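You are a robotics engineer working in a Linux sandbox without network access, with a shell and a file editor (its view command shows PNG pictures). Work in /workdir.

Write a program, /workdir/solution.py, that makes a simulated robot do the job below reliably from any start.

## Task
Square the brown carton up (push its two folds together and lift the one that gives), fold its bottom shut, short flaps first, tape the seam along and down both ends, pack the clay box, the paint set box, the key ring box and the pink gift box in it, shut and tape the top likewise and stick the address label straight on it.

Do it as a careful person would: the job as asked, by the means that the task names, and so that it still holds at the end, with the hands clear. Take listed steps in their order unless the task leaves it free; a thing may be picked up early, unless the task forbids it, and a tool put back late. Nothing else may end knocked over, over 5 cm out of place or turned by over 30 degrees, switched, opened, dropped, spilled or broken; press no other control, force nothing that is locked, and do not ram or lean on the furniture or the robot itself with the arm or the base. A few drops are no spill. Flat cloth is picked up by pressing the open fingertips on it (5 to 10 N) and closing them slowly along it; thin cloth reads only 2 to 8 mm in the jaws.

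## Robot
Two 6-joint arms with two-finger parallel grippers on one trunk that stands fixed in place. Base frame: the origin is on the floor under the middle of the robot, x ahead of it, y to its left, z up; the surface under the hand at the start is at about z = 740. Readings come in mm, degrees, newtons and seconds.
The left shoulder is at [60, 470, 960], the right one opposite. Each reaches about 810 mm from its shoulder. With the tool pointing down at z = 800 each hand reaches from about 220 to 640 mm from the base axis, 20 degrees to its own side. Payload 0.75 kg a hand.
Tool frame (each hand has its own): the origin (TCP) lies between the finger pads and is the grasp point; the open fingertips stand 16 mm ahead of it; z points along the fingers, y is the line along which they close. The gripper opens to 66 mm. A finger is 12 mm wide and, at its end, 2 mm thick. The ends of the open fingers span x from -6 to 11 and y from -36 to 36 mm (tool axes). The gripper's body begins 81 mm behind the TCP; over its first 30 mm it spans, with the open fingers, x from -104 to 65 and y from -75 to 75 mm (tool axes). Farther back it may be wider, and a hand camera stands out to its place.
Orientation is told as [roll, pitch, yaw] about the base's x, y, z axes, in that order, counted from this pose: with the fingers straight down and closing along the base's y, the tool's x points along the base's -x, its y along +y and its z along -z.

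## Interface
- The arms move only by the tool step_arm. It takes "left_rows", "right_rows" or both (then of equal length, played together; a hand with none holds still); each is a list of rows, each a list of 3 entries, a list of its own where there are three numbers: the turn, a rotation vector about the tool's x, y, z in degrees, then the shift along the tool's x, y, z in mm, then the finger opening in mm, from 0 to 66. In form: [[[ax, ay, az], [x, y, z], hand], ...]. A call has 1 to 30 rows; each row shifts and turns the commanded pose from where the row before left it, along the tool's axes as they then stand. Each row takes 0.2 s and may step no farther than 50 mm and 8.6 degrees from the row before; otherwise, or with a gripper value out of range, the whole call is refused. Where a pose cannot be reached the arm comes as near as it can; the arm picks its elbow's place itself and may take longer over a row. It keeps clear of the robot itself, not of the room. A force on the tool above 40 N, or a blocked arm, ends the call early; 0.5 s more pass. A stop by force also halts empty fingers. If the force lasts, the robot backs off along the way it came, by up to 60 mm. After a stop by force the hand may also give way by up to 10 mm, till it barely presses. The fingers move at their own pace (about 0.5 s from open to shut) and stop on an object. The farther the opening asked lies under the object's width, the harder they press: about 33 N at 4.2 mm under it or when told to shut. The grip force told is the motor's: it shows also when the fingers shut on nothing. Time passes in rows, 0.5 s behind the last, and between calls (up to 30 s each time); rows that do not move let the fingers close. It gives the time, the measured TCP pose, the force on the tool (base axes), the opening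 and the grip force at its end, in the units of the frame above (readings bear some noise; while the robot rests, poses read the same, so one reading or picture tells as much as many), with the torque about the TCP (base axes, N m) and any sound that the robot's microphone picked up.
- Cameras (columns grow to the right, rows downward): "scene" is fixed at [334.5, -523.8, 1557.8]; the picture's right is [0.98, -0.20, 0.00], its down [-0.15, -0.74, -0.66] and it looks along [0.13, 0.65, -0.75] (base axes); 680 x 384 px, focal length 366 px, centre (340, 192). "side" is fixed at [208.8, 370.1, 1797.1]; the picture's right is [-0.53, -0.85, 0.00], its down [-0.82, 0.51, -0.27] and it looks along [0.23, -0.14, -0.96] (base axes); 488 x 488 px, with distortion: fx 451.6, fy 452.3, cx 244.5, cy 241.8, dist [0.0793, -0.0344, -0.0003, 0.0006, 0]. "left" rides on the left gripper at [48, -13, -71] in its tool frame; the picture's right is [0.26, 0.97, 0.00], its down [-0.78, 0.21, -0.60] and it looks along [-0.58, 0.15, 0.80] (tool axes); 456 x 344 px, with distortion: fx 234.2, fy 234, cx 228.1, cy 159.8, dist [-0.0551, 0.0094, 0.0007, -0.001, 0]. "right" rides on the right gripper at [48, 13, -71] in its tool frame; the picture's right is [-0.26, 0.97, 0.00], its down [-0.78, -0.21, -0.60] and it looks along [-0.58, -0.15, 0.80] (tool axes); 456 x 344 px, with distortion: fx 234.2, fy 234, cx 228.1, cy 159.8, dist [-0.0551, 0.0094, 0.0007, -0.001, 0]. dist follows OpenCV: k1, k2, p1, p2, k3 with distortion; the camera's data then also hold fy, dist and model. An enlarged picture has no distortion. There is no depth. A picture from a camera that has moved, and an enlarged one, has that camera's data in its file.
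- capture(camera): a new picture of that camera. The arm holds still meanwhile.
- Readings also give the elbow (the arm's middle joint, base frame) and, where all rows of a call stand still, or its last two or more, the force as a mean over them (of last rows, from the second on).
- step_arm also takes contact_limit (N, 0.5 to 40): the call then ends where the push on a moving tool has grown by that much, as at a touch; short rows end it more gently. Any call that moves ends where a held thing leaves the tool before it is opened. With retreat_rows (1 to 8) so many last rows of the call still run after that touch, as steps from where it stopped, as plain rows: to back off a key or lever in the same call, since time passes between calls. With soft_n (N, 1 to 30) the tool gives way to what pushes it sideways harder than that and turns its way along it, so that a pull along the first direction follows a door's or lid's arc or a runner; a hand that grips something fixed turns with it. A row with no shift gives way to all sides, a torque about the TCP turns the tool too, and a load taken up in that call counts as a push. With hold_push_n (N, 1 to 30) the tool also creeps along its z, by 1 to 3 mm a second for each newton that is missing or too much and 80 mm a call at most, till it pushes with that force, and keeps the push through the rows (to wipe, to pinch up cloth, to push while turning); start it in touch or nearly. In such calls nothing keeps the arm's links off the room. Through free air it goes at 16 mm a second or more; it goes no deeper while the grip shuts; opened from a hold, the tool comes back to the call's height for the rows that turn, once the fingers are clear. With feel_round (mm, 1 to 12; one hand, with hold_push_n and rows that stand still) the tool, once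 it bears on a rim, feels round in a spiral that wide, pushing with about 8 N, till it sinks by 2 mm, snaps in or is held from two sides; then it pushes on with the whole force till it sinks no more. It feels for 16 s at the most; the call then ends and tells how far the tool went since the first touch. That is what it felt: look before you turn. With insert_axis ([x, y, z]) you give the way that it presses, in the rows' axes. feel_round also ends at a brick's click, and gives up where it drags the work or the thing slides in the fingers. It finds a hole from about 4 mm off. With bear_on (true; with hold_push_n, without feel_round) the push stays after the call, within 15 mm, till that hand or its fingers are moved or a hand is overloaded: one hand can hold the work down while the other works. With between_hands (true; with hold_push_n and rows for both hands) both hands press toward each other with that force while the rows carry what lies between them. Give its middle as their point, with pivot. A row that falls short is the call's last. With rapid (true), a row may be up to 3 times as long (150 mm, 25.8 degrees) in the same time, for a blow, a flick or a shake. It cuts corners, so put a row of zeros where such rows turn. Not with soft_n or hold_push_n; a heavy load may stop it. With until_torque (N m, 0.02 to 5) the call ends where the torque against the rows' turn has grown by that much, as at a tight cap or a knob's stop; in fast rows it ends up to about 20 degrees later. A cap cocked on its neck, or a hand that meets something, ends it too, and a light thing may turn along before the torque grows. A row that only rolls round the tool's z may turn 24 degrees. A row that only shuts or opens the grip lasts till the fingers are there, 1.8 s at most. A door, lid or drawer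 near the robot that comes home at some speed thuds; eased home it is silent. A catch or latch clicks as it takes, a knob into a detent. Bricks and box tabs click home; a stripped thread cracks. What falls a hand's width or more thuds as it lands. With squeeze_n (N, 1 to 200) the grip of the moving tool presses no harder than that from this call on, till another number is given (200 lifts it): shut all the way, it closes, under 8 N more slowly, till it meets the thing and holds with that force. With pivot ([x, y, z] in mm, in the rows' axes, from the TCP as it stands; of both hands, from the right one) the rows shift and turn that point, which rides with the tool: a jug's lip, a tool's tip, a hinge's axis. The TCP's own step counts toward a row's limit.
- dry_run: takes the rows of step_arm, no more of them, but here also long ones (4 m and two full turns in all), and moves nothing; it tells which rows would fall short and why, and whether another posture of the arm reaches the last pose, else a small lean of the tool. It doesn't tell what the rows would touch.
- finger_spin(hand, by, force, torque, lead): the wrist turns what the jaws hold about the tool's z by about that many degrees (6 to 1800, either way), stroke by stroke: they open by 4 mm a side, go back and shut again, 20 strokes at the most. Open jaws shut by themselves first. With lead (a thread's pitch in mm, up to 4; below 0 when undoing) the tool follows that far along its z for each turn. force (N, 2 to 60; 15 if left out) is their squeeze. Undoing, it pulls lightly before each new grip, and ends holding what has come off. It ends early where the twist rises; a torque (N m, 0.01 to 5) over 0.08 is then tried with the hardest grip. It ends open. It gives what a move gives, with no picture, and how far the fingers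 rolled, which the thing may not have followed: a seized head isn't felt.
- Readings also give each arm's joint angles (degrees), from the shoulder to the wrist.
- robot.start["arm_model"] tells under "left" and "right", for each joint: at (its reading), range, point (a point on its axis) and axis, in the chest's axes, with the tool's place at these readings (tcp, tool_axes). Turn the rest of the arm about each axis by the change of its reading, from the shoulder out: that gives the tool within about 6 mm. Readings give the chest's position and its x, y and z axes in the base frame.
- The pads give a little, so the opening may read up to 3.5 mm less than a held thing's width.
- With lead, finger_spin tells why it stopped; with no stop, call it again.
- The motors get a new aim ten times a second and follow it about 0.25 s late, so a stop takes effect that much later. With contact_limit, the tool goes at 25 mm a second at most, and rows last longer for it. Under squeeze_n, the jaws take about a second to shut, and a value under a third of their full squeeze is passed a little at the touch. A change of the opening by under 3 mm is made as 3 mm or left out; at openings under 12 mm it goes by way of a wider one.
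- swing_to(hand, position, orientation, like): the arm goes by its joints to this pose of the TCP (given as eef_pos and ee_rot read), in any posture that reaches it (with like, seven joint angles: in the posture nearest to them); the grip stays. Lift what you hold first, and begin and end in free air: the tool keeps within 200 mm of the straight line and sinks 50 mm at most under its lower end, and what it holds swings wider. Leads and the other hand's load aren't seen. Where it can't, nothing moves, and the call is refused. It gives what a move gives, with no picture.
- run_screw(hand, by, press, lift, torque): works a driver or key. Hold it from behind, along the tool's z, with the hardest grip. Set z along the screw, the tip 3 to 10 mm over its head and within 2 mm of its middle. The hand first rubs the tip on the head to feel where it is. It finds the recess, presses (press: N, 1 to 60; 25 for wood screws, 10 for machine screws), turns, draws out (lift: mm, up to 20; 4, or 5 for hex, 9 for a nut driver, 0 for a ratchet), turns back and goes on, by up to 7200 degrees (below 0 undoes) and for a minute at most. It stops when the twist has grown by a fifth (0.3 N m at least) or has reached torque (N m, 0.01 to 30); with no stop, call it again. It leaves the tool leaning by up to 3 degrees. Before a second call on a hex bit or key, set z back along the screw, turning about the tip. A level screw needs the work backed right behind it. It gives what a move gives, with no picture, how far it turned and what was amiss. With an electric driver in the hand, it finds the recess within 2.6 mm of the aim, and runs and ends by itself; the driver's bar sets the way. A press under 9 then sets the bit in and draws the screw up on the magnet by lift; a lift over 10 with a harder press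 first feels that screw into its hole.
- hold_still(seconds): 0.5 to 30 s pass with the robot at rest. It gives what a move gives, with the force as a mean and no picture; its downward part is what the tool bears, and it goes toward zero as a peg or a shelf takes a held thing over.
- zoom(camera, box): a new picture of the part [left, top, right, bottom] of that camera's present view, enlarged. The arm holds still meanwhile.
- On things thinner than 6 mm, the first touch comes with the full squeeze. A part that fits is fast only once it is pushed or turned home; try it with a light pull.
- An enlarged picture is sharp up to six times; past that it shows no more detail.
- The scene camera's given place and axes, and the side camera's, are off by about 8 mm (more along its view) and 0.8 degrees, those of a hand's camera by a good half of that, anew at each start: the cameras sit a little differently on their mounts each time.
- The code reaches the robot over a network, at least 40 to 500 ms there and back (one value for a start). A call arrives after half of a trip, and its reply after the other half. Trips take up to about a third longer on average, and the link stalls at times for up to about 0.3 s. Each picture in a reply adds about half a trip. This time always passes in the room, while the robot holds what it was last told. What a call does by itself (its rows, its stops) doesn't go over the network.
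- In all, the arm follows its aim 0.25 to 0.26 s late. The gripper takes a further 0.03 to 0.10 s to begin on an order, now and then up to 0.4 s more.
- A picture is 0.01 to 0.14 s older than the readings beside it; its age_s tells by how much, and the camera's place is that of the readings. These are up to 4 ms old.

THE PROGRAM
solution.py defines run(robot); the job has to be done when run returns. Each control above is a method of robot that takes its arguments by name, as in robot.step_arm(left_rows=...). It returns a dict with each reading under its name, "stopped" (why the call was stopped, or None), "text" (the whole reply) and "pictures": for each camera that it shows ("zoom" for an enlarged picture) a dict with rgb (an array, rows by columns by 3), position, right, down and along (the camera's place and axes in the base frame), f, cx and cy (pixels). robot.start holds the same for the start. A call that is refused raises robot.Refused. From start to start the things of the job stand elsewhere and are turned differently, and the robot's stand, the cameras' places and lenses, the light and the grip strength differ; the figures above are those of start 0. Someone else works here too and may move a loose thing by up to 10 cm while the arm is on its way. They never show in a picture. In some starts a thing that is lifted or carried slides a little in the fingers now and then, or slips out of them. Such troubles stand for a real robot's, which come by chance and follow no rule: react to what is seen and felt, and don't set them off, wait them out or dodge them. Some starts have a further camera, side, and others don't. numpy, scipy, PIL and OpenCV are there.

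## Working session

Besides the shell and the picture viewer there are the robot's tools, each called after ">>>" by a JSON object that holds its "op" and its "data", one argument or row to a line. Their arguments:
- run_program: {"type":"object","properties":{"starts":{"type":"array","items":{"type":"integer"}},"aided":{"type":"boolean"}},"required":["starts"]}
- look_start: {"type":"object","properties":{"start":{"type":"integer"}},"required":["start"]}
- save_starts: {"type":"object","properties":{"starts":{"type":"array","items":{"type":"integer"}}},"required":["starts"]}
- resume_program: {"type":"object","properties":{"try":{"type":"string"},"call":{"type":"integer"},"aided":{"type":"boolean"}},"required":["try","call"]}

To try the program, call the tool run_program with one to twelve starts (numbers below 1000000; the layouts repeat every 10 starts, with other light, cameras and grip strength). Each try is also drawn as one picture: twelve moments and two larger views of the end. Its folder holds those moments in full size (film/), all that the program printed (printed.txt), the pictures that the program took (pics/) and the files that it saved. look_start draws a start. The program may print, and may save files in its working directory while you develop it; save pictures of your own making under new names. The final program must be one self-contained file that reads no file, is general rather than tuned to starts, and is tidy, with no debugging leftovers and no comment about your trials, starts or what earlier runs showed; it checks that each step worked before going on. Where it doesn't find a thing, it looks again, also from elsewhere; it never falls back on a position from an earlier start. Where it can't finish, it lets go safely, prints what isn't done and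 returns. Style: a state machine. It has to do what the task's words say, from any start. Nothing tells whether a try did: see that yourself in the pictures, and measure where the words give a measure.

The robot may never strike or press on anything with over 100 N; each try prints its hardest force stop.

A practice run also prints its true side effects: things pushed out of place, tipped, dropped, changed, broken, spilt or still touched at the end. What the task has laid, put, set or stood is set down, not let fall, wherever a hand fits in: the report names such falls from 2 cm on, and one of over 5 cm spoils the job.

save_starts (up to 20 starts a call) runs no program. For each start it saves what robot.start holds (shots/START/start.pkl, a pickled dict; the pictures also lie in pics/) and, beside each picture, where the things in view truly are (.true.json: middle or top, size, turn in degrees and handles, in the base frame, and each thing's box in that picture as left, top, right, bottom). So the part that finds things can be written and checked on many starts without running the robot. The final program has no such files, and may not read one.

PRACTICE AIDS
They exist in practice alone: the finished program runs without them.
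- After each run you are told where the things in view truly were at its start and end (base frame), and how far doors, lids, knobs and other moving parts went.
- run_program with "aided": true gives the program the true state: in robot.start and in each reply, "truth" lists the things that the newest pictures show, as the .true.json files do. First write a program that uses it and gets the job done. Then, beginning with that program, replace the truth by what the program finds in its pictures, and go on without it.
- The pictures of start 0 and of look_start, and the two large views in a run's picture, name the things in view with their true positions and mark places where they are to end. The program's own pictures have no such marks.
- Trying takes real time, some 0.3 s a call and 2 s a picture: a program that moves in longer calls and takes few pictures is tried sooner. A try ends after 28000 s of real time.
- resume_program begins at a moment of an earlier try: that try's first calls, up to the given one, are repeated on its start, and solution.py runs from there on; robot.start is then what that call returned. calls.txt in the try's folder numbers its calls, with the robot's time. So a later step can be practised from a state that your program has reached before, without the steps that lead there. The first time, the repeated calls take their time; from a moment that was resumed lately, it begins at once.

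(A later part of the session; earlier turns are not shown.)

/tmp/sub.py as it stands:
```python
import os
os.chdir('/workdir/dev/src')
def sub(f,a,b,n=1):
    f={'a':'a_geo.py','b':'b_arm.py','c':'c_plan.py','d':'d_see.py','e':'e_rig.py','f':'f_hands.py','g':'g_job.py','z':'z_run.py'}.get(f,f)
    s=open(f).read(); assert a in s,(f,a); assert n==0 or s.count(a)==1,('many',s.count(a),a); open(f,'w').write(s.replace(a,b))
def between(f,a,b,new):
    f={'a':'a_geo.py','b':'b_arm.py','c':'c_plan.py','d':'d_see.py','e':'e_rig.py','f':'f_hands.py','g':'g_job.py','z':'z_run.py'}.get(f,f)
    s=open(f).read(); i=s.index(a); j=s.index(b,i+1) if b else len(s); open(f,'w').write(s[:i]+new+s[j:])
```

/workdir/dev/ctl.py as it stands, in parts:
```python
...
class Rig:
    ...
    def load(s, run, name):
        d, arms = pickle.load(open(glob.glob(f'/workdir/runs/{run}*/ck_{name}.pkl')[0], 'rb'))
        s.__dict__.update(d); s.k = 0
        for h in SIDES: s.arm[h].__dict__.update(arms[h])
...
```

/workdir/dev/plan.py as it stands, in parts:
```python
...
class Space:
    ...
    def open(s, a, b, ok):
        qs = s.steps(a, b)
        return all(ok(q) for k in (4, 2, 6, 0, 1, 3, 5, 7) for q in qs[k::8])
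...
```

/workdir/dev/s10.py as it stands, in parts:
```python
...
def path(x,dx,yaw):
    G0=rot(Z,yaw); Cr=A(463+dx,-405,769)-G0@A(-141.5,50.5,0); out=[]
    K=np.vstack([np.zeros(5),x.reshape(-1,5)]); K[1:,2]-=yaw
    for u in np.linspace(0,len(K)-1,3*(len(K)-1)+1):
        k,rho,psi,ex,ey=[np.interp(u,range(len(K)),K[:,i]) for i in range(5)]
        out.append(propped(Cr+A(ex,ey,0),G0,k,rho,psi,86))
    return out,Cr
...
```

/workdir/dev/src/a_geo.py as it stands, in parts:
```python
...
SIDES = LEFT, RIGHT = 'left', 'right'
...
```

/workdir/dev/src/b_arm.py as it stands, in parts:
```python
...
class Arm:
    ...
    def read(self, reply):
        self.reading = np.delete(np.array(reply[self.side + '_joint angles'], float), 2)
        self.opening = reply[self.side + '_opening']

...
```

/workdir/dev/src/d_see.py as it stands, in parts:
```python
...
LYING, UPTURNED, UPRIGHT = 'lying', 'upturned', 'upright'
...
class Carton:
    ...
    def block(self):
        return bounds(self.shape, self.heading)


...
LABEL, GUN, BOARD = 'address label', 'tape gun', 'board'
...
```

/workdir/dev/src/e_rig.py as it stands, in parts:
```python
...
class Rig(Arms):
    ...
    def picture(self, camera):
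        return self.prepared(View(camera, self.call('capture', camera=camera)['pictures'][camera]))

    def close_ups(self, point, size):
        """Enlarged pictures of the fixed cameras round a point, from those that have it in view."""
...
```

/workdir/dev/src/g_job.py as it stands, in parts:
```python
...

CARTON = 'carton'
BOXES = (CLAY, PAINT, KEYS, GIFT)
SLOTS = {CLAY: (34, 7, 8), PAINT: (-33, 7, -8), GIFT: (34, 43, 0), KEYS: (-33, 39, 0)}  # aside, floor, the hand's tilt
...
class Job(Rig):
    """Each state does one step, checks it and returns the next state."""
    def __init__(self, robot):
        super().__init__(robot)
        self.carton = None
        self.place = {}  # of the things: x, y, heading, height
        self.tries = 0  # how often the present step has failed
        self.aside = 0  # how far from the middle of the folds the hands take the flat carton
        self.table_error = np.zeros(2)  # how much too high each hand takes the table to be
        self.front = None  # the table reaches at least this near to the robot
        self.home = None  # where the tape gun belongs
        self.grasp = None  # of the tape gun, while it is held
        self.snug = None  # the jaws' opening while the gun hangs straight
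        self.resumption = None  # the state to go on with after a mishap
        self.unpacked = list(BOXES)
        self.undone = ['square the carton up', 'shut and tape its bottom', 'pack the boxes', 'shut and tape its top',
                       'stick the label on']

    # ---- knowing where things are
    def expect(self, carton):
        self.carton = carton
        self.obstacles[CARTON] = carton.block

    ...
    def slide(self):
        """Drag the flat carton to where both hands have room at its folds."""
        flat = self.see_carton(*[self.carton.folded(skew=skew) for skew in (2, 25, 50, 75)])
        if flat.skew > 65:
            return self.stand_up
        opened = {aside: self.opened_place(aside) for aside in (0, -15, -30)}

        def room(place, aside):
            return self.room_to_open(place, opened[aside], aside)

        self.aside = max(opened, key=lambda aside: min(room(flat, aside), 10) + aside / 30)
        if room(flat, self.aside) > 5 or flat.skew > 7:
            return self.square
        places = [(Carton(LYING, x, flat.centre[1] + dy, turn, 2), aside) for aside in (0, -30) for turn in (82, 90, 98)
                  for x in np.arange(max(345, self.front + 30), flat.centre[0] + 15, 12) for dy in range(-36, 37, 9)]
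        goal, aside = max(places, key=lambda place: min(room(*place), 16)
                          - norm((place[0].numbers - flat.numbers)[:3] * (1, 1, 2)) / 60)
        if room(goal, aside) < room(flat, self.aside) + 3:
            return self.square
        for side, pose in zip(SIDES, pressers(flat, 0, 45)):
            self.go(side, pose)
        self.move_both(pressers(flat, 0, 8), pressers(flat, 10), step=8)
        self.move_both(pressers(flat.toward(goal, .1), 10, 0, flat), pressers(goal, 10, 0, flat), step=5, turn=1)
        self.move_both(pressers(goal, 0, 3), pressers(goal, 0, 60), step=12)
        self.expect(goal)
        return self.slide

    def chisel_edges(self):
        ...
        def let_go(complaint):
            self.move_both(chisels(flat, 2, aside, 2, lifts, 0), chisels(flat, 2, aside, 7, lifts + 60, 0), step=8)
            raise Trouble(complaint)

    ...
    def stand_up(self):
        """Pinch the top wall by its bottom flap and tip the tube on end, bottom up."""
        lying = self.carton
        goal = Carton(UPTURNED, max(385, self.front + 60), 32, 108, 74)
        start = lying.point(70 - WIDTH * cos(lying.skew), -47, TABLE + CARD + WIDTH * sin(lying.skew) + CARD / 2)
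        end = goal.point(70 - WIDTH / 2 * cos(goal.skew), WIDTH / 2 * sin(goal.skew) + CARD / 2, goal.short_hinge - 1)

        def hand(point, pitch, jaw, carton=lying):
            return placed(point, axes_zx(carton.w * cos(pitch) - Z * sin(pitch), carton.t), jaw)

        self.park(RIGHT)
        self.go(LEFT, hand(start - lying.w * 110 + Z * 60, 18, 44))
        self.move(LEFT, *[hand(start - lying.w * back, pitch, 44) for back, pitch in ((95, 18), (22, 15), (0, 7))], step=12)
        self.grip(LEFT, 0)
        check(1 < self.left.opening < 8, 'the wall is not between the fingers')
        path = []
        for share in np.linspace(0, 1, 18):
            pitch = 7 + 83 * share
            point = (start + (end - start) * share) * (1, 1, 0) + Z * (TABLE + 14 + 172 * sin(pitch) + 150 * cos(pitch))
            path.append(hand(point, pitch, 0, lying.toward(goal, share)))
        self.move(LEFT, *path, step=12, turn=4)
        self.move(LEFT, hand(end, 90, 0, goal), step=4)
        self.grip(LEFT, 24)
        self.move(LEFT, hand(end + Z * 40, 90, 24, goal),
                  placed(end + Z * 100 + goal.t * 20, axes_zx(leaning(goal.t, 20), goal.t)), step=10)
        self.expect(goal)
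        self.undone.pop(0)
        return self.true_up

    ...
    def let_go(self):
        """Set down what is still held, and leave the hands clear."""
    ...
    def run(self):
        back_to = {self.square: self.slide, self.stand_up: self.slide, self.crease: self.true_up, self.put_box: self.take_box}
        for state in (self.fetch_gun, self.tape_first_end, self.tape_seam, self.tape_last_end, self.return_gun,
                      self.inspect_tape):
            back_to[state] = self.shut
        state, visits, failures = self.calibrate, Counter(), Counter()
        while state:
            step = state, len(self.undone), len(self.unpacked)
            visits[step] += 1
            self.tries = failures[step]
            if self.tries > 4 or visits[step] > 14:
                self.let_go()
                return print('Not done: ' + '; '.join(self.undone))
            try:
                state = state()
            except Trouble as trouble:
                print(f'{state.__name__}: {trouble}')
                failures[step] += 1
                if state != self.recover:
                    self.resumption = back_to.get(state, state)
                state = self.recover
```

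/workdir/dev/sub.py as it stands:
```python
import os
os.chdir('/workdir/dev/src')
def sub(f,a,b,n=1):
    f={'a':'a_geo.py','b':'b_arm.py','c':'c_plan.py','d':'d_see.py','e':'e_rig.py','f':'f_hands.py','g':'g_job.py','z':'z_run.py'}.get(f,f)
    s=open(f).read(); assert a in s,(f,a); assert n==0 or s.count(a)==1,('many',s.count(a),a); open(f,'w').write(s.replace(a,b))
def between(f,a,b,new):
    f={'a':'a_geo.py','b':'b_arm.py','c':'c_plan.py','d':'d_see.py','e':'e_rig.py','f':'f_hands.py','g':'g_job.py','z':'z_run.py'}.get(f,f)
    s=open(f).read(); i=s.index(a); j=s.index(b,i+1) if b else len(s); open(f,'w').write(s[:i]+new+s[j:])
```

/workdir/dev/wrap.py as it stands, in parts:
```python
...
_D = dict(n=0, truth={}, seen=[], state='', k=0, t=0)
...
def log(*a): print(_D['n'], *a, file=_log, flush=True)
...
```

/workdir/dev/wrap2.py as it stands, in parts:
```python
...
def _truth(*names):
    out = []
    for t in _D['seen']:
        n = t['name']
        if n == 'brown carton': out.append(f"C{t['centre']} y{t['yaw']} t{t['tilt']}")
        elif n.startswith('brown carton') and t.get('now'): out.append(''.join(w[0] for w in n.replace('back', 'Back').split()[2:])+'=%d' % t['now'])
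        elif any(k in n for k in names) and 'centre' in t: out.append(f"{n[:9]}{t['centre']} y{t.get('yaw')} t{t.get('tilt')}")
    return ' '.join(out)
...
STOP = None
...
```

```bash
cd /workdir/dev; cat src/f_hands.py; echo ------; cat wrap.py; echo ------; cat wrap2.py; echo -----; cat dry2.py; echo -----; cat dry_extra.py; echo ----; cat off.py
```

```text
# ------------------------------------------------------------------------------ where the hands go on the carton

CHISEL_EDGES = vec(0, -2, 16), vec(0, -33, 16)


def raised(side, pose, height, lean=15):
    """The pose with its fingertips higher, leaning toward the shoulder to stay in reach."""
    tip = pose.p + pose.R @ TIP
    return placed(tip + Z * height, rot(np.cross(Z, SHOULDER[side] - tip), lean) @ pose.R, pose.jaw, ZERO)


def pressers(carton, push, lift=0, came_from=None):
    """Both hands' open fingertips on the flat carton; they lean into the way that they have come."""
    R, poses = rot(Z, carton.heading - 90) @ DOWN, []
    for s in (30, -180):
        way = carton.point(s, 0, 0) - (came_from or carton).point(s, 0, 0)
        poses.append(placed(carton.point(s, 0, TABLE + 9 + lift), R, 66, way * 3 / max(norm(way), 8) - Z * push))
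    return poses


def chisels(carton, angle, aside, off=0., lifts=(0., 0.), effort=1.):
    """The left fingers, shut, at the fold on the table; one right finger in the notch of the fold that rises."""
    def by_angle(angles, values):
        return np.interp(angle, angles, values)

    square = rot(Z, carton.heading - 90)
    along = carton.t * by_angle((20, 35, 60, 90, 104, 115), (17, 9, 6, 2.5, 2, 0)) * effort
    down = Z * by_angle((15, 35, 60, 90, 130), (0, 3, 9, 14, 12)) * effort
    notch = carton.point(-LENGTH / 2 - WIDTH * cos(angle) - 1.5 * sin(angle) - off, aside,
                         TABLE + CARD + WIDTH * sin(angle) + lifts[1])
    return (placed(carton.point(LENGTH / 2 + off, aside, TABLE + 2.5 + lifts[0]),
                   square @ rot(X, -by_angle((65, 100), (28, 41))) @ DOWN, 0, -along, spot=CHISEL_EDGES[0]),
            placed(notch, square @ rot(X, by_angle((8, 45, 90), (15, 40, 45))) @ DOWN, 66, along - down,
                   spot=CHISEL_EDGES[1]))


def opening_path(flat, goal, aside, angles, lifts=(0., 0.)):
    """The chisels at each angle, while the carton is taken from where it lay to the goal."""
    start = max(22, flat.skew)
    return [chisels(flat.toward(goal, ramp(angle, start, start + 38)), angle, aside, 0, lifts) for angle in angles]


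def on_flap(hinge, out, angle, radius, off):
    """A point `off` outside a flap that is folded inward by the angle; `out` is its wall's outward direction."""
    return hinge + out * (off * cos(angle) - radius * sin(angle)) + Z * (radius * cos(angle) + off * sin(angle))


def end_holders(carton, skew, jaw):
    """Both hands round the short flaps, their tips on the end walls, which they turn to the skew."""
    R = rot(Z, skew - 90) @ axes_zx(leaning(-carton.w, 13), -carton.w)
    return [placed(carton.point(end * (LENGTH + CARD) / 2, 0, carton.short_hinge - 6), R, jaw) for end in (1, -1)]


def straddlers(carton, inside, depth, jaw=66):
    """Both hands astride the end walls, their middles `inside` them and their tips `depth` under the hinges."""
    R = axes_zx(leaning(-carton.w, 13 if carton.flaps[3] > -30 else 20), -carton.w)
    return [placed(carton.point(end * (LENGTH / 2 - inside), 18, carton.short_hinge - depth), R, jaw) for end in (1, -1)]


def folders(carton, angle, radius=50, off=0, push=0):
    """Both hands' shut fingertips on the long flaps."""
    lean = np.interp(angle, (0, 90), (29, 42))
    poses = []
    for side in (1, -1):
        out = carton.w * side
        R = axes_zy(leaning(carton.t * side, 25) * cos(lean) - out * sin(lean), carton.w)
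        point = on_flap(carton.point(-15, 76.75 * side, carton.long_hinge), out, angle, radius, off + 5.5)
        poses.append(placed(point, R, 0, -push * (out * cos(angle) + Z * sin(angle))))
    return poses


def seam_holder(carton, aside, height, push=0):
    """The open left hand with a fingertip on each long flap."""
    return placed(carton.point(42, aside, carton.top + height), axes_zx(leaning(carton.t, 35), carton.t), 66, -Z * push)



def top_holder(carton, height, push=0):
    """The shut left fingers on the middle of the taped carton, from behind, clear of the gun."""
    way = rot(Z, -66) @ carton.t
    return placed(carton.point(-5, 15, carton.top + height), axes_zx(leaning(way, 42), way), 0, -Z * push)


def flippers(carton, z, turn, pitch, off=0, push=0):
    """The shut left fingers as a pivot on the back wall; the open right ones on the front wall turn the carton."""
    w = carton.w
    R = rot(w, turn - 160) @ axes_zx(w, -Z)
    return (placed(carton.point(0, 82.5 + off, z), axes_zx(-w - .75 * carton.t - .6 * Z, -Z), 0, -w * push),
            placed(carton.point(0, -78.5 - off - 6 * sin(pitch), z), R @ rot(Y, -pitch * np.sign(R[2, 0])), 66, w * push))


def spreaders(carton, angle, radius=52, push=0):
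    """Both hands' open fingertips on the inside of the long flaps."""
    return [placed(on_flap(carton.point(0, 75 * side, carton.long_hinge), out, angle, radius, -7),
                   axes_zx(leaning(out, np.interp(angle, (-60, 0), (30, 22))), -carton.w), 66,
                   push * (out * cos(angle) + Z * sin(angle)))
            for side in (1, -1) for out in [carton.w * side]]


# ------------------------------------------------------------------------------------- the tape gun and the label

NIP = vec(0, 0, 8)  # where the gun's handle lies between the pads
GUN_BALLS = np.array([(190, -28, 0, 36), (157, -18, 0, 38), (84, 25, 0, 66), (14, 0, 0, 30), (-86, 0, 0, 24)], float)
GUN_MASS, GUN_CENTRE = .66, vec(70, 16.5, -3)
GUN_UP = vec(5, 10, 80, 84, 60, -95)  # a posture on the way to the gates in which the gun keeps hanging


class Grasp(NamedTuple):
    """How the gun sits in the hand: turned about the pads' axis, slid along and into the jaws, and prising them open."""
    slant: float = 83.
    slid: float = -2.
    deep: float = -11.
    give: float = 0.

    @property
    def gun(self):
        R = rot(Y, self.slant) @ np.column_stack([Z, -Y, X]) @ rot(Z, self.give)
        return Pose(NIP - R @ vec(self.slid, 0, self.deep), R)

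    def point(self, in_gun):
        return self.gun.p + in_gun @ self.gun.R.T

    def hand(self, roller, R, push=ZERO):
        """The hand's pose for the gun's roller at a point, with the gun's axes R."""
        return placed(roller, R @ self.gun.R.T, 0, push, spot=self.point(ROLLER))


PICK = Grasp(86, 0, -15)


def propping(place, yaw, grasp, lift):
    """The gun is too long to be lifted level, so it is reared up with its roller on the table until it hangs."""
    stages = np.array([(0, 0, yaw, 0, 0), (16, -3, -21, -21, -30), (37, 16, -24, -37, -35), (53, 41, -32, -51, -33),
                       (73, 62, -33, -65, -36)])
    start, path = vec(*place[:2], TABLE) + rot(Z, yaw) @ ROLLER, []
    for stage in np.linspace(0, 4, 21):
        pitch, roll, turn, dx, dy = (np.interp(stage, range(5), column) for column in stages.T)
        R = rot(Z, turn) @ rot(Y, pitch) @ rot(X, roll)
        lowest = np.append(-12.5 * unit(R[2, :2] - (1e-3, 0)), -29)
        path.append(grasp.hand(start + vec(dx, dy, lift * min(1, 3 * stage) - R[2] @ lowest), R))
    return path


def taping(carton, grasp, s, height, lean, push=ZERO, roll=0):
    """The roller over the seam; the gun leans toward the left end, and when it leans far it is square to the end walls."""
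    yaw = (carton.skew - 90) * ramp(abs(lean), 30, 50)
    R = rot(carton.t, roll) @ rot(Z, yaw) @ axes_zx(-carton.w, leaning(carton.t, lean))
    return grasp.hand(carton.point(s, 0, carton.top + height), R, push)


def label_holder(edge, heading, slope, jaw):
    """The right fingers round the end of a label that leaves its edge with this heading and slopes down."""
    R = rot(Z, heading) @ rot(Y, slope)
    return placed(edge + R @ vec(11, -8, 0), axes_zy(R @ rot(Z, 30) @ X, R @ Z), jaw)

------


# ---- development wrapper ----
import pickle, os, sys, glob, time, traceback, io
np.set_printoptions(precision=1, suppress=True, linewidth=220)
class _U(pickle.Unpickler):
    def find_class(s, m, n): return globals()[n] if m == '_sol' else super().find_class(m, n)
import types
_m = types.ModuleType('_sol'); sys.modules['_sol'] = _m
for _k, _v in list(globals().items()):
    if isinstance(_v, (type, types.FunctionType)) and getattr(_v, '__module__', None) == globals().get('__name__', 'builtins') or _k in ('Pose', 'Fit', 'Edges'):
        _v.__module__ = '_sol'; setattr(_m, _k, _v)
_D = dict(n=0, truth={}, seen=[], state='', k=0, t=0)
_log = open('log.txt', 'a')
def log(*a): print(_D['n'], *a, file=_log, flush=True)
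_call = Arms.call
def _dev_call(s, name, **kw):
    _D['n'] += 1
    try: r = _call(s, name, **kw)
    except Trouble as e:
        log('!!', name, type(e).__name__, e, [(a.side[0], a.pose.p) for a in s.arm.values()]); _notes(s.reply); raise
    if 'time_s' in r: _D['t'] = r['time_s']; _notes(r)
    if r.get('pictures'):
        _D['pic'] = list(r['pictures'].values())[0]; _D['seen'] = r.get('truth', [])
        for t in _D['seen']: _D['truth'][t['name']] = t
    return r
def _notes(r):
    for ln in r['text'].split('\n'):
        if not ln.startswith(('left_', 'right_', 'time_s', 'chest', 'stops so far', 'head pan', 'right joints', 'left joints')) and ln != r['stopped']: log('  NOTE', ln[:200])
Arms.call = _dev_call
_prepared = Rig.prepared
def _dev_prepared(s, view):
    v = _prepared(s, view); v.n = _D['n']
    if "pic" in _D and "DRY" not in os.environ:
        p = dict(_D['pic']); p['rgb'] = cv2.imencode('.png', p['rgb'])[1]
        with open('views.pkl', 'ab') as f:
            pickle.dump(dict(n=_D['n'], state=_D['state'], camera=v.camera, pic=p, pose=tuple(v.pose[:2]), blind=cv2.imencode('.png', v.blind)[1], truth=_D['seen'],
                             reply={k: x for k, x in s.reply.items() if k not in ('pictures', 'truth', 'text', 'arm_model')}, tool={h: tuple(a.pose[:2]) for h, a in s.arm.items()}), f)
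    return v
Rig.prepared = _dev_prepared
def rep(rig, tag, *hs):
    for h in hs or SIDES:
        a = rig.arm[h]; log(tag, h[0], 'p', a.pose.p, 'err', a.pose.p-a.aim.p, 'F', rig.reply[h+'_force'], 'o', a.opening, 'q', a.q.round())
------

# ---- development driver ----
def _cart(c): return np.round(c.numbers, 1)
def _truth(*names):
    out = []
    for t in _D['seen']:
        n = t['name']
        if n == 'brown carton': out.append(f"C{t['centre']} y{t['yaw']} t{t['tilt']}")
        elif n.startswith('brown carton') and t.get('now'): out.append(''.join(w[0] for w in n.replace('back', 'Back').split()[2:])+'=%d' % t['now'])
        elif any(k in n for k in names) and 'centre' in t: out.append(f"{n[:9]}{t['centre']} y{t.get('yaw')} t{t.get('tilt')}")
    return ' '.join(out)
_fit = fit
def fit(views, model, x, *a, **k):
    r = _fit(views, model, x, *a, **k); log('   fit', len(views), r.x[:8], 'doubt', r.doubt[:4], 'share %.2f' % r.share, r.count); return r
_see = Job.see_carton
def _dev_see(s, *a, **k):
    try: return _see(s, *a, **k)
    finally: log('   truth', _truth())
Job.see_carton = _dev_see
_note = Job.note
def _dev_note(s, name, x):
    t = _D['truth'].get({GUN: 'red tape gun', BOARD: 'order ware board'}.get(name, name), {}); log('   note', name, x, t.get('centre'), t.get('yaw')); return _note(s, name, x)
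Job.note = _dev_note
_part = Job.part_walls
def _dev_part(s):
    try: _part(s)
    finally: log('   table_error', s.table_error)
Job.part_walls = _dev_part
_play = Arms.play
SLOW = {}
def _dev_play(s, paths, **k):
    n = SLOW.get(_D['state']); f = sys._getframe(1)
    if n and f.f_code.co_name != 'go_posture' and not k:
        count = max(map(len, paths.values()))
        for i in range(0, count, n):
            _dev_play1(s, {h: p[min(i, len(p)-1):i+n] for h, p in paths.items()})
            for cam in s.fixed: s.picture(cam) if cam == 'scene' else None
            log('      ', _truth()); s.close_ups(s.carton.block.centre+Z*80, 420)
    else: _dev_play1(s, paths, **k)
def _dev_play1(s, paths, **k):
    try: return _play(s, paths, **k)
    finally:
        f = sys._getframe(1); names = []
        while f and f.f_code.co_name not in (_D['state'], 'part_walls', 'press_wall'): names.append(f.f_code.co_name); f = f.f_back
        if 'go_posture' not in names:
            log('  L%d' % (f.f_lineno if f else 0), *['%s e%s o%.1f F%s q%s' % (h[0], (s.arm[h].pose.p-s.arm[h].aim.p), s.arm[h].opening, np.round(s.reply[h+'_force']).astype(int), s.arm[h].q[[2, 4]].round().astype(int)) for h in paths])
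Arms.play = _dev_play

def _save(job, state):
    d = {k: v for k, v in job.__dict__.items() if k not in ('robot', 'reply')}
    pickle.dump((d, state, {k: v for k, v in _D.items() if k != 'pic'}), open('ck_%d_%s_%.1f.pkl' % (_D['n'], state, _D['t']), 'wb'))
def _begin(robot):
    if robot.start.get('time_s', 0) > 0:
        job = Job.__new__(Job); job.robot = robot; job.reply = robot.start; job.tries = 0; job.__dict__.update({k: v for k, v in Job(type('R', (), dict(start=pickle.load(open(glob.glob('/workdir/runs/*/start.pkl')[0], 'rb'))))).__dict__.items() if k not in ('robot', 'reply')})
        fs = [f for f in sorted(glob.glob('/workdir/runs/*/ck_*_*.pkl'), key=os.path.getmtime)[-400:] if abs(float(f.split('_')[-1][:-4])-robot.start['time_s']) < 4]
        def _miss(f):
            try: a = pickle.load(open(f, 'rb'))[0]['arm']
            except Exception: return 1e9
            return sum(np.abs(a[h].reading-np.delete(robot.start[h+'_joint angles'], 2)).sum() for h in SIDES)+abs(float(f.split('_')[-1][:-4])-robot.start['time_s'])*.3
        fs = sorted(fs, key=lambda f: -_miss(f))
        d, state, D = pickle.load(open(fs[-1], 'rb')); job.__dict__.update(d); _D.update(D); log('resumed', fs[-1])
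        return job, getattr(job, state)
    job = Job(robot); pickle.dump(dict(robot.start), open('start.pkl', 'wb'))
    return job, job.calibrate
def run(robot):
    job, state = _begin(robot); count = {}; last = None
    while state and state.__name__ != STOP:
        _D['state'] = name = state.__name__; count[name] = count.get(name, 0)+1; log('STATE', name, 't', _D['t'])
        if count[name] > (9 if name in ("slide", "pack", "true_up") else 4): break
        if _D['n']: _save(job, name)
        try: state = state()
        except Exception as e:
            log('FAILED', name, repr(e), traceback.format_exc().split('\n')[-8:] if not isinstance(e, Trouble) else ''); print('FAILED', name, repr(e)[:90])
            if name == 'square' and ('part' in str(e) or 'missed' in str(e)): job.tries += 1; state = job.slide; continue
            break
    else:
        if state: _save(job, state.__name__)
    try:
        for cam in job.fixed: job.picture(cam); log('END', _truth('box', 'label', 'gun'))
        if job.carton: job.close_ups(job.carton.block.centre, 520)
    except Exception as e: log(repr(e))
    print('ended in', _D['state'])
STOP = None
def _true_grasp(s):
    t = _D['truth'].get('red tape gun')
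    if not t or 'DRY' in os.environ: return None
    hand = s.right.pose; v = hand.R.T@(vec(*t['centre'])-vec(*t['handles'][0]))
    sl = math.degrees(math.atan2(v[0], v[2])); give = math.degrees(math.atan2(-v[1], math.hypot(v[0], v[2])))-10.25
    G = Grasp(sl, 0, 0, give).gun.R; nip = G.T@(NIP-(hand.R.T@(vec(*t['centre'])-hand.p)-G@vec(48.5, 17, 0)))
    return vec(sl, nip[0], nip[2], give, nip[1])
_see_grasp = Job.see_grasp
def _dev_see_grasp(s, *a):
    _see_grasp(s, *a); s.picture(RIGHT); t = _true_grasp(s); log('   grasp', np.array(s.grasp), 'true', t, 'o', s.right.opening, 'grip', s.reply['right_grip_force'])
    if TRUE_GRASP and t is not None: s.hold_gun(Grasp(*t[:3]))
Job.see_grasp = _dev_see_grasp
TRUE_GRASP = TRUE_ROLLER = False
_roll = Job.roll
def _dev_roll(s, *a, **k):
    _roll(s, *a, **k); c = s.carton; r = s.right.point(s.right.spot)-c.centre
    rip = 'RIP'*s.heard('rip'); tr = ''
    if TRUE_ROLLER and 'DRY' not in os.environ:
        s.picture(RIGHT); t = _true_grasp(s); G = Grasp(*t[:4]); p = s.right.point(G.point(ROLLER)+G.gun.R@(-Y*t[4]))-c.centre
        tr = 'TRUE s %.0f w %.0f z %.0f sl %.1f give %.1f slid %.0f' % (p@c.t, p@c.w, p[2]-c.top, t[0], t[3], t[1])
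    if 'DRY' not in os.environ: log('      roller s %.0f w %.0f z %.0f' % (r@c.t, r@c.w, r[2]-c.top), 'aim', np.array(a[-1][:3], float), 'push %.1f F %.1f' % (norm(s.right.aim.push), abs(s.right.pressing(c.t))), 'give %.1f' % s.grasp.give, 'dq', (s.right.q-s.right.posture)[[0, 1, 5]], 'o', s.right.opening, tr, rip)
Job.roll = _dev_roll
-----
"""kinematic dry run with a perfect fake robot and true places"""
import sys,pickle,os,json,glob,numpy as np
os.environ['DRY']='1'; os.makedirs('/tmp/dry',exist_ok=True); os.chdir('/tmp/dry'); open('log.txt','w')
exec(open('/workdir/solution.py').read())
st=pickle.load(open(f'/workdir/shots/{sys.argv[1]}/start.pkl','rb')); TR={}
for f in glob.glob(f'/workdir/runs/089_start{sys.argv[1]}/views.pkl'):
    with open(f,'rb') as f:
        try:
            while 1: TR.update({t['name']:t for t in pickle.load(f)['truth']})
        except EOFError: pass
class Fake:
    start=st
    class Refused(Exception): pass
M={}; SKIP={}
def _fake(s,name,**kw):
    _D['n']+=1
    for h,a in s.arm.items(): a.reading=a.posture-a.offset; a.opening=a.jaw
    return dict(st,text='',stopped=None)
Arms.call=_fake
_row=Arm.row
def _dry_row(s,pose):
    r=_row(s,pose); q=s.posture; f=sys._getframe(1); names=[]
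    line=0
    while f: names.append(f.f_code.co_name); line=f.f_lineno if f.f_code.co_name==_D['state'] else line; job=f.f_locals.get('job') ; f=f.f_back if not job else None
    if 'go_posture' not in names:
        m=M.setdefault((_D['state'],s.side),{}); at='@%d %s'%(line,np.round(pose.p).astype(int))
        def low(k,v,n=''): m[k]=min(m.get(k,(1e9,'')),(round(v),n+at))
        low('q3',q[2]); low('q5',abs(q[4])); low('joint',joint_margin(q))
        for n,b in list(job.obstacles.items())+[('room%d'%i,b) for i,b in enumerate(ROOM[1:])]:
            if n!=CARTON and n not in SKIP.get(_D['state'],()): low('room',clearance(pose,[b]),n)
        c,rad,w=arm_balls(s.side,q,s.jaw,s.held); o=job.arm[OTHER[s.side]]; c2,r2,_=arm_balls(o.side,o.posture,o.jaw,o.held)
        if 'move_both' not in names: low('other',(norm(c[:,None]-c2,axis=-1)-rad[:,None]-r2).min())
        if w[0]<265: low('wrist',w[2])
    return r
Arm.row=_dry_row
def check(c,t): pass
Rig.picture=lambda s,c:None
Rig.close_ups=lambda s,p,z:[]
def true_place(name):
    t=TR[{GUN:'red tape gun',BOARD:'order ware board'}.get(name,name)]; O=vec(*t['centre']); yaw=t['yaw']+(90 if name in(LABEL,BOARD) else 0)
    if name==GUN: O=O-rot(Z,yaw)@vec(48.5,17,0)
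    return vec(O[0],O[1],yaw,KINDS[name].height)
def locate(views,name,near,reach): return Fit(true_place(name),np.zeros(4),1,999)
def search(views,model,starts,*a): return starts[0]
def fit(views,model,x,*a,**k): return Fit(np.array(x),np.zeros(8),1,999)
def _cal(s):
    t=TR['brown carton']; s.obstacles={'things':Block((500,0,780),(500,1300,90))}; s.park(*SIDES); s.expect(Carton(LYING,*t['centre'][:2],t['yaw']+180,2)); return s.survey
Job.calibrate=_cal
_ex=Job.expect
def _dry_ex(s,c): log('   expect',c.stance,c.numbers); _ex(s,c)
Job.expect=_dry_ex
_save=lambda *a:None
if os.path.exists('/workdir/dev/dry_extra.py'): exec(open('/workdir/dev/dry_extra.py').read())
t0=time.time(); run(Fake)
LOW=dict(q3=45,q5=20,joint=12,room=10,other=5,wrist=912)
for k,m in M.items():
    bad=[f'{a} {b[0]} {b[1]};' for a,b in m.items() if b[0]<LOW[a] or len(sys.argv)>2]
    if bad: print(' ',*k,*bad)
print(sys.argv[1],'calls',_D['n'],'cpu',round(time.time()-t0))
-----
SKIP={'fetch_gun':(GUN,),'pack':BOXES+(BOARD,),'fetch_label':(LABEL,)}
Job.see_seam=lambda s:None
----
"""offline helpers: load a run's recorded views"""
import glob,pickle,time,sys,itertools,os,json
exec(''.join(open(f).read() for f in sorted(glob.glob('/workdir/dev/src/[a-y]_*.py'))))
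np.set_printoptions(precision=2,suppress=True,linewidth=200)
def records(d):
    out=[]
    with open(d+'/views.pkl','rb') as f:
        while True:
            try: r=pickle.load(f)
            except EOFError: break
            out.append(r)
    return out
def rundir(run,st): return glob.glob(f'/workdir/runs/{run:03d}_start{st}')[0]
def rig_of(d):
    class Rb: start=pickle.load(open(d+'/start.pkl','rb'))
    return Rig(Rb)
def view_of(g,r):
    p=dict(r['pic']); p['rgb']=cv2.imdecode(p['rgb'],1)
    for a in g.arm.values(): a.read(r['reply'])
    v=g.prepared(View(r['camera'],p)); v.rgb=p['rgb']; v.n=r['n']; v.truth={t['name']:t for t in r['truth']}; return v
def draw(v,shapes=(),pts=(),blind=True,scale=1,step=4):
    im=np.dstack([v.light*3*c for c in (v.blue,v.green,v.red)]).clip(0,255).astype(np.uint8)
    if blind: im[v.blind>0,0]=160
    im=cv2.resize(im,None,fx=scale,fy=scale,interpolation=cv2.INTER_CUBIC)
    cols=[(0,255,0),(255,0,255),(0,255,255),(255,255,0),(0,0,255)]
    for i,sh in enumerate(shapes):
        w,wh,o=outline(sh,v.pose.p,step)
        for u in v.project(points_of(sh,w,wh))*scale:
            if np.abs(u).max()<1e4: cv2.circle(im,(int(u[0]),int(u[1])),0 if scale<1.5 else 1,cols[i%5],-1)
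    for p in pts:
        u=v.project(np.asarray(p,float))*scale; cv2.drawMarker(im,(int(u[0]),int(u[1])),(0,0,255),0,8,1)
    cv2.putText(im,f'{getattr(v,"n","")} {v.camera}',(3,12),0,.45,(0,255,255),1)
    return im
def mosaic(ims,cols,w=456,path='/workdir/pics/m.png'):
    ims=[cv2.resize(im,(w,int(im.shape[0]*w/im.shape[1])),interpolation=cv2.INTER_AREA) for im in ims]; rows=[]
    for i in range(0,len(ims),cols):
        r=ims[i:i+cols]; h=max(x.shape[0] for x in r)
        rows.append(np.hstack([np.pad(x,((0,h-x.shape[0]),(0,0),(0,0))) for x in r]+[np.zeros((h,w,3),np.uint8)]*(cols-len(r))))
    cv2.imwrite(path,np.vstack(rows))
STARTS=list(range(10))+[15,18]
def calibrated(st,run=89):
    d=rundir(run,st); g=rig_of(d); R=records(d); fn=f'/tmp/cal_{run}_{st}.pkl'
    if not os.path.exists(fn):
        V=[view_of(g,r) for r in R if r['state']=='cal']
        T={t['name']:t for r in R for t in r['truth']}['brown carton']
        x0=vec(*T['centre'][:2],T['yaw']+180,2); f=g.fit_errors(V,x0+vec(12,-15,1,0)); print(st,f.x[:3]-x0[:3],round(f.share,2),f.count,g.left.seat,g.right.seat)
        pickle.dump((g.camera_error,{h:(g.arm[h].offset,g.arm[h].seat) for h in SIDES},f.x[:3]),open(fn,'wb'))
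    g.camera_error,off,g.x=pickle.load(open(fn,'rb'))
    for h in SIDES: g.arm[h].offset,g.arm[h].seat=off[h]
    g.T={t['name']:t for r in R for t in r['truth']}
    return g,R
def truth_block(t): 
    s=vec(*t['size']); return posed([solid(-s/2,s/2)],vec(*t['centre']),rot(Z,t['yaw']))
BOXN=['clay box','paint set box','key ring box','pink gift box']
def plain(r):
    p=dict(r['pic']); p['rgb']=cv2.imdecode(p['rgb'],1); v=View(r['camera'],p); v.pose=Pose(*r['pose']); v.blind=cv2.imdecode(r['blind'],0); v.n=r['n']; v.rgb=p['rgb']; v.truth={t['name']:t for t in r['truth']}; v.tool={h:Pose(*x) for h,x in r['tool'].items()}; v.reply=r['reply']; v.state=r['state']; return v
def true_grasp(v):
    t=v.truth['red tape gun']; hand=v.tool[RIGHT]; u=hand.R.T@(vec(*t['centre'])-vec(*t['handles'][0]))
    sl=math.degrees(math.atan2(u[0],u[2])); give=math.degrees(math.atan2(-u[1],math.hypot(u[0],u[2])))-10.25
    G=Grasp(sl,0,0,give).gun.R; nip=G.T@(NIP-(hand.R.T@(vec(*t['centre'])-hand.p)-G@vec(48.5,17,0)))
    return vec(sl,nip[0],nip[2],give,nip[1])
def heat(a,lo,hi): return cv2.applyColorMap((np.nan_to_num(ramp(a,lo,hi))*255).astype(np.uint8),cv2.COLORMAP_TURBO)
```

```bash
cd /workdir/dev; cat > /tmp/e.py <<'EOF'
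exec(open('/workdir/dev/sub.py').read())
open('z_run.py','w').write('''

def run(robot):
    Job(robot).run()
''')
sub('g',"""        self.undone = ['square the carton up', 'shut and tape its bottom', 'pack the boxes', 'shut and tape its top',
                       'stick the label on']
""","""        self.done = set()
        self.state = self.calibrate
""")
sub('g',"CARTON = 'carton'\n","""GOALS = SQUARED, BOTTOM, PACKED, TOP, LABELLED = ('square the carton up', 'shut and tape its bottom', 'pack the boxes',
                                                  'shut and tape its top', 'stick the label on')
CARTON = 'carton'
""")
sub('g',"""        self.expect(goal)
        self.undone.pop(0)
""","""        self.expect(goal)
        self.done.add(SQUARED)
""")
sub('g',"""        self.undone.pop(0)
        return self.flip if""","""        self.done.add(BOTTOM if self.carton.stance == UPTURNED else TOP)
        return self.flip if""")
sub('g',"""            self.undone.pop(0)
            return self.true_up""","""            self.done.add(PACKED)
            return self.true_up""")
sub('g',"""        self.undone.pop(0)
        return None""","""        self.done.add(LABELLED)
        return None""")
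between('g',"        state, visits, failures = self.calibrate",None,"""        visits, failures = Counter(), Counter()
        while self.state:
            state, step = self.state, (self.state, len(self.done), len(self.unpacked))
            visits[step] += 1
            self.tries = failures[step]
            if self.tries > 4 or visits[step] > 14:
                self.let_go()
                return print('Not done: ' + '; '.join(goal for goal in GOALS if goal not in self.done))
            try:
                self.state = state()
            except Trouble as trouble:
                print(f'{state.__name__}: {trouble}')
                failures[step] += 1
                if state != self.recover:
                    self.resumption = back_to.get(state, state)
                self.state = self.recover
""")
between('../wrap2.py',"def _save(job, state):","STOP = None",'''def _save(job, state):
    d = {k: (('M', v.__name__) if isinstance(v, types.MethodType) else v) for k, v in job.__dict__.items() if k not in ('robot', 'reply')}
    pickle.dump((d, state, {k: v for k, v in _D.items() if k != 'pic'}), open('ck_%d_%s_%.1f.pkl' % (_D['n'], state, _D['t']), 'wb'))
def _begin(robot):
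    if robot.start.get('time_s', 0) > 0:
        job = Job.__new__(Job); job.robot = robot; job.reply = robot.start; job.__dict__.update({k: v for k, v in Job(type('R', (), dict(start=pickle.load(open(glob.glob('/workdir/runs/*/start.pkl')[0], 'rb'))))).__dict__.items() if k not in ('robot', 'reply')})
        fs = [f for f in sorted(glob.glob('/workdir/runs/*/ck_*_*.pkl'), key=os.path.getmtime) if abs(float(f.split('_')[-1][:-4])-robot.start['time_s']) < 4]
        def _miss(f):
            try: a = pickle.load(open(f, 'rb'))[0]['arm']
            except Exception: return 1e9
            return sum(np.abs(a[h].reading-np.delete(robot.start[h+'_joint angles'], 2)).sum() for h in SIDES)+abs(float(f.split('_')[-1][:-4])-robot.start['time_s'])*.3
        fs = sorted(fs, key=lambda f: -_miss(f))
        d, state, D = pickle.load(open(fs[-1], 'rb')); _D.update(D); log('resumed', fs[-1])
        job.__dict__.update({k: getattr(job, v[1]) if isinstance(v, tuple) and len(v) == 2 and isinstance(v[0], str) and v[0] == 'M' else v for k, v in d.items()})
        if 'packed' in d: job.unpacked = [b for b in BOXES if b not in d['packed']]
        job.state = getattr(job, {'pack': 'take_box'}.get(state, state)); return job
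    job = Job(robot); pickle.dump(dict(robot.start), open('start.pkl', 'wb'))
    return job
class _Halt(Exception): pass
def _hook(name):
    f = getattr(Job, name)
    def g(s):
        _D['state'] = name; log('STATE', name, 't', _D['t'], 'tries', s.tries)
        if _D['n']: _save(s, name)
        if name == STOP or (name, s.carton and s.carton.stance) == STOP or _D.get('fails', 0) > MAXFAIL: raise _Halt
        try: return f(s)
        except Exception as e:
            log('FAILED', name, repr(e), traceback.format_exc().split('\\n')[-8:] if not isinstance(e, Trouble) else ''); _D['fails'] = _D.get('fails', 0)+1
            raise
    g.__name__ = name; setattr(Job, name, g)
import re
for _n in STATES: _hook(_n)
MAXFAIL = 3
def run(robot):
    job = _begin(robot); _D['fails'] = 0
    try: job.run()
    except _Halt: pass
    except Exception as e: print('CRASH', repr(e)[:200]); log(traceback.format_exc())
    try:
        for cam in job.fixed: job.picture(cam); log('END', _truth('box', 'label', 'gun'))
        if job.carton: job.close_ups(job.carton.block.centre, 520)
    except Exception as e: log(repr(e))
    print('ended in', _D['state'])
''')
sub('../wrap2.py',"def _save(job, state):","""STATES = 'calibrate survey slide square stand_up true_up crease shut fetch_gun tape_first_end tape_seam tape_last_end return_gun inspect_tape flip spread take_box put_box fetch_label lay_label smooth_label recover'.split()
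_gaps = Job.tape_gaps
def _dev_gaps(s):
    g = _gaps(s); log('   gaps', g); return g
Job.tape_gaps = _dev_gaps
def _save(job, state):""")
open('../dry_extra.py','w').write("""SKIP={'fetch_gun':(GUN,),'return_gun':(GUN,),'take_box':BOXES+(BOARD,),'put_box':BOXES+(BOARD,),'fetch_label':(LABEL,)}
Job.see_seam=lambda s:None
Job.tape_gaps=lambda s:0
""")
EOF
python /tmp/e.py && ./mk.sh wrap.py wrap2.py && sed -i 's/job=f.f_locals.get(.job.) ; f=f.f_back if not job else None/job=f.f_locals.get("job"); f=f.f_back if not job else None/' dry2.py && for s in 0 5; do timeout 500 python dry2.py $s & done; wait; grep -c . /tmp/dry/log.txt; grep -E "FAILED|Trace" /tmp/dry/log.txt
```

```text
ended in smooth_label
  stand_up left room 5 room0@1413 [290  49 894];
  fetch_gun right q5 15 @1553 [ 538 -187 1267]; joint 4 @1544 [ 406 -422  762];
  tape_first_end right q5 18 @1584 [ 550 -194 1192];
  tape_seam right q5 14 @1598 [ 414  -23 1119]; other -4 @1603 [ 267  103 1101];
  tape_seam left other -11 @1601 [436 -13 938];
  tape_last_end right room 9 room0@1607 [194 155 917];
  return_gun right q5 15 @1617 [ 537 -196 1188]; joint 5 @1627 [ 404 -422  786];
  flip right joint 10 @1667 [333 -41 938]; wrist 909 @1670 [334 -44 824];
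  spread right q5 16 @1684 [309 -70 837];
  fetch_label right room 0 tape gun@1757 [ 405 -266  822]; wrist 907 @1757 [ 410 -266  820];
  lay_label right room 0 room0@1779 [320 -28 876];
0 calls 334 cpu 7
ended in smooth_label
  slide right joint 11 @1344 [480 -80 765];
  square left room 5 pink gift box@1393 [389 209 753];
  stand_up left q3 38 @1424 [470 102 968]; room 9 room0@1413 [288  49 894];
  crease right q3 32 @1464 [538 -84 939];
  shut left q3 31 @1481 [ 519   38 1014]; room -2 room1@1475 [564  94 878];
  fetch_gun right q5 15 @1553 [ 538 -187 1267]; joint 5 @1544 [ 456 -422  762];
  tape_first_end right q5 17 @1584 [ 552 -193 1194];
  tape_seam right q5 13 @1598 [ 425   -7 1118]; other -4 @1603 [ 298  103 1101];
  tape_seam left q3 42 @1601 [483   8 956]; other -11 @1601 [467 -13 938];
  tape_last_end right room 9 room0@1607 [225 155 917];
  tape_last_end left q3 37 @1609 [467 -13 982];
  return_gun right q5 15 @1617 [ 537 -196 1188]; joint 6 @1623 [ 454 -422  766];
  flip right joint 11 @1667 [351 -41 938]; wrist 909 @1670 [352 -44 824];
  spread left q3 43 @1686 [480 118 962];
  spread right q5 17 @1684 [327 -71 841];
  take_box left room 0 room2@1712 [461 574 816];
  fetch_label right room 0 tape gun@1757 [ 455 -266  822];
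5 calls 334 cpu 7
652
```

>>> {"op": "resume_program", "data": {
  "try": "095_start20",
  "call": 301,
  "aided": true
}}

```text
start 20: the program ran to its end; ended at 1117 s after 259 calls; force stops 0; side effects: none; picture: runs/101_start20/film.png
truly, at the start (base frame, mm): brown carton middle [430.0, 100.0, 742.0], turned -90.0 degrees; clay box middle [522.0, 544.0, 765.0], turned 9.0 degrees; brown carton inside top [385.0, 100.0, 818.0], turned -90.0 degrees; paint set box middle [530.0, 464.0, 763.0], turned 2.0 degrees; key ring box middle [538.0, 385.0, 761.0], turned 12.0 degrees; pink gift box middle [545.0, 305.0, 767.0], turned -1.0 degrees; address label middle [469.0, -250.0, 815.0], turned -90.0 degrees; brown carton back bottom flap middle [341.0, -50.0, 751.0], turned to 0.0 degrees (shut 90.0, open 0.0); brown carton back wall middle [430.0, -50.0, 751.0], turned to 178.0 degrees (shut 90.0, open 0.0); brown carton front bottom flap middle [341.0, 100.0, 742.0], turned to 0.0 degrees (shut 90.0, open 0.0); order ware board middle [529.0, 424.0, 744.0], turned 6.0 degrees; brown carton left bottom flap middle [345.0, 135.0, 748.0], turned to 0.0 degrees (shut 90.0, open 0.0); brown carton left wall middle [430.0, 135.0, 748.0], turned to 2.0 degrees (shut 90.0, open 0.0); brown carton back top flap middle [519.0, -50.0, 751.0], turned to 0.0 degrees (shut 90.0, open 0.0); brown carton front top flap middle [519.0, 100.0, 742.0], turned to 0.0 degrees (shut 90.0, open 0.0); brown carton left top flap middle [515.0, 135.0, 748.0], turned to 0.0 degrees (shut 90.0, open 0.0)
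truly, at the end (base frame, mm): brown carton middle [286.0, -2.0, 792.0], turned 127.0 degrees; brown carton inside top [347.0, 44.0, 748.0], turned 127.0 degrees; address label middle [328.0, 25.0, 845.0], turned -143.0 degrees; red tape gun middle [454.0, -406.0, 769.0], turned -1.0 degrees; door lever middle [89.0, 671.0, 1021.0], turned to -0.0 degrees (shut 0.0, open 40.0); order ware board middle [529.0, 424.0, 744.0], turned 6.0 degrees; label feeder middle [495.0, -250.0, 777.0], turned -90.0 degrees; brown carton right top flap middle [301.0, 107.0, 831.0], turned to 101.8 degrees (shut 90.0, open 0.0); brown carton right wall middle [277.0, 136.0, 792.0], turned to 87.5 degrees (shut 90.0, open 0.0); brown carton back top flap middle [374.0, 73.0, 843.0], turned to 90.6 degrees (shut 90.0, open 0.0); brown carton back wall middle [404.0, 96.0, 792.0], turned to 92.5 degrees (shut 90.0, open 0.0)
truly, parts that move: brown carton back bottom flap turns from 90 (shut) to 0 (open) degrees: 0 at the start, 0 to 90.9 on the way, 90 at the end; brown carton back wall turns from 90 (shut) to 0 (open) degrees: 178 at the start, 92.5 to 178 on the way, 92.5 at the end; brown carton front bottom flap turns from 90 (shut) to 0 (open) degrees: 0 at the start, 0 to 90.9 on the way, 90 at the end; brown carton left bottom flap turns from 90 (shut) to 0 (open) degrees: 0 at the start, 0 to 112.9 on the way, 89.7 at the end; brown carton left wall turns from 90 (shut) to 0 (open) degrees: 2 at the start, 2 to 87.5 on the way, 87.5 at the end; brown carton back top flap turns from 90 (shut) to 0 (open) degrees: 0 at the start, -113.7 to 90.7 on the way, 90.6 at the end; brown carton front top flap turns from 90 (shut) to 0 (open) degrees: 0 at the start, -60.7 to 90.7 on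 the way, 90.5 at the end; brown carton left top flap turns from 90 (shut) to 0 (open) degrees: 0 at the start, 0 to 172 on the way, 101.5 at the end
ended in smooth_label
```

```bash
cd /workdir/runs; d=$(ls -d 1*_start* | tail -1); echo $d; grep -E "STATE|FAILED|!!|gaps|NOTE" $d/log.txt | cut -c1-200 | head -80
```

```text
101_start20
301 STATE take_box t 613.0 tries 0
312 STATE put_box t 633.4 tries 0
321 STATE take_box t 649.5 tries 0
331 STATE put_box t 666.7 tries 0
340 STATE take_box t 685.2 tries 0
347 STATE take_box t 696.2 tries 0
361 STATE put_box t 715.5 tries 0
370 STATE take_box t 730.8 tries 0
382 STATE put_box t 748.3 tries 0
391 STATE take_box t 761.9 tries 0
391 STATE true_up t 761.9 tries 0
397 STATE crease t 767.2 tries 0
403 STATE shut t 789.7 tries 0
424 STATE fetch_gun t 832.0 tries 0
435 STATE tape_first_end t 864.5 tries 0
440   NOTE heard: rip
446   NOTE heard: rip
450   NOTE heard: rip
455 STATE tape_seam t 900.1 tries 0
458   NOTE heard: rip
459   NOTE heard: rip, rip
460   NOTE heard: rip
461   NOTE heard: rip, rip, rip, rip
462   NOTE heard: rip, rip
467 STATE tape_last_end t 937.8 tries 0
470   NOTE heard: rip
473   NOTE heard: rip
478   NOTE heard: rip
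483   NOTE heard: snap
486 STATE return_gun t 970.0 tries 0
494 STATE inspect_tape t 994.6 tries 0
508    gaps 0
508 STATE fetch_label t 1016.1 tries 0
529 STATE lay_label t 1054.3 tries 0
544 STATE smooth_label t 1085.4 tries 0
```

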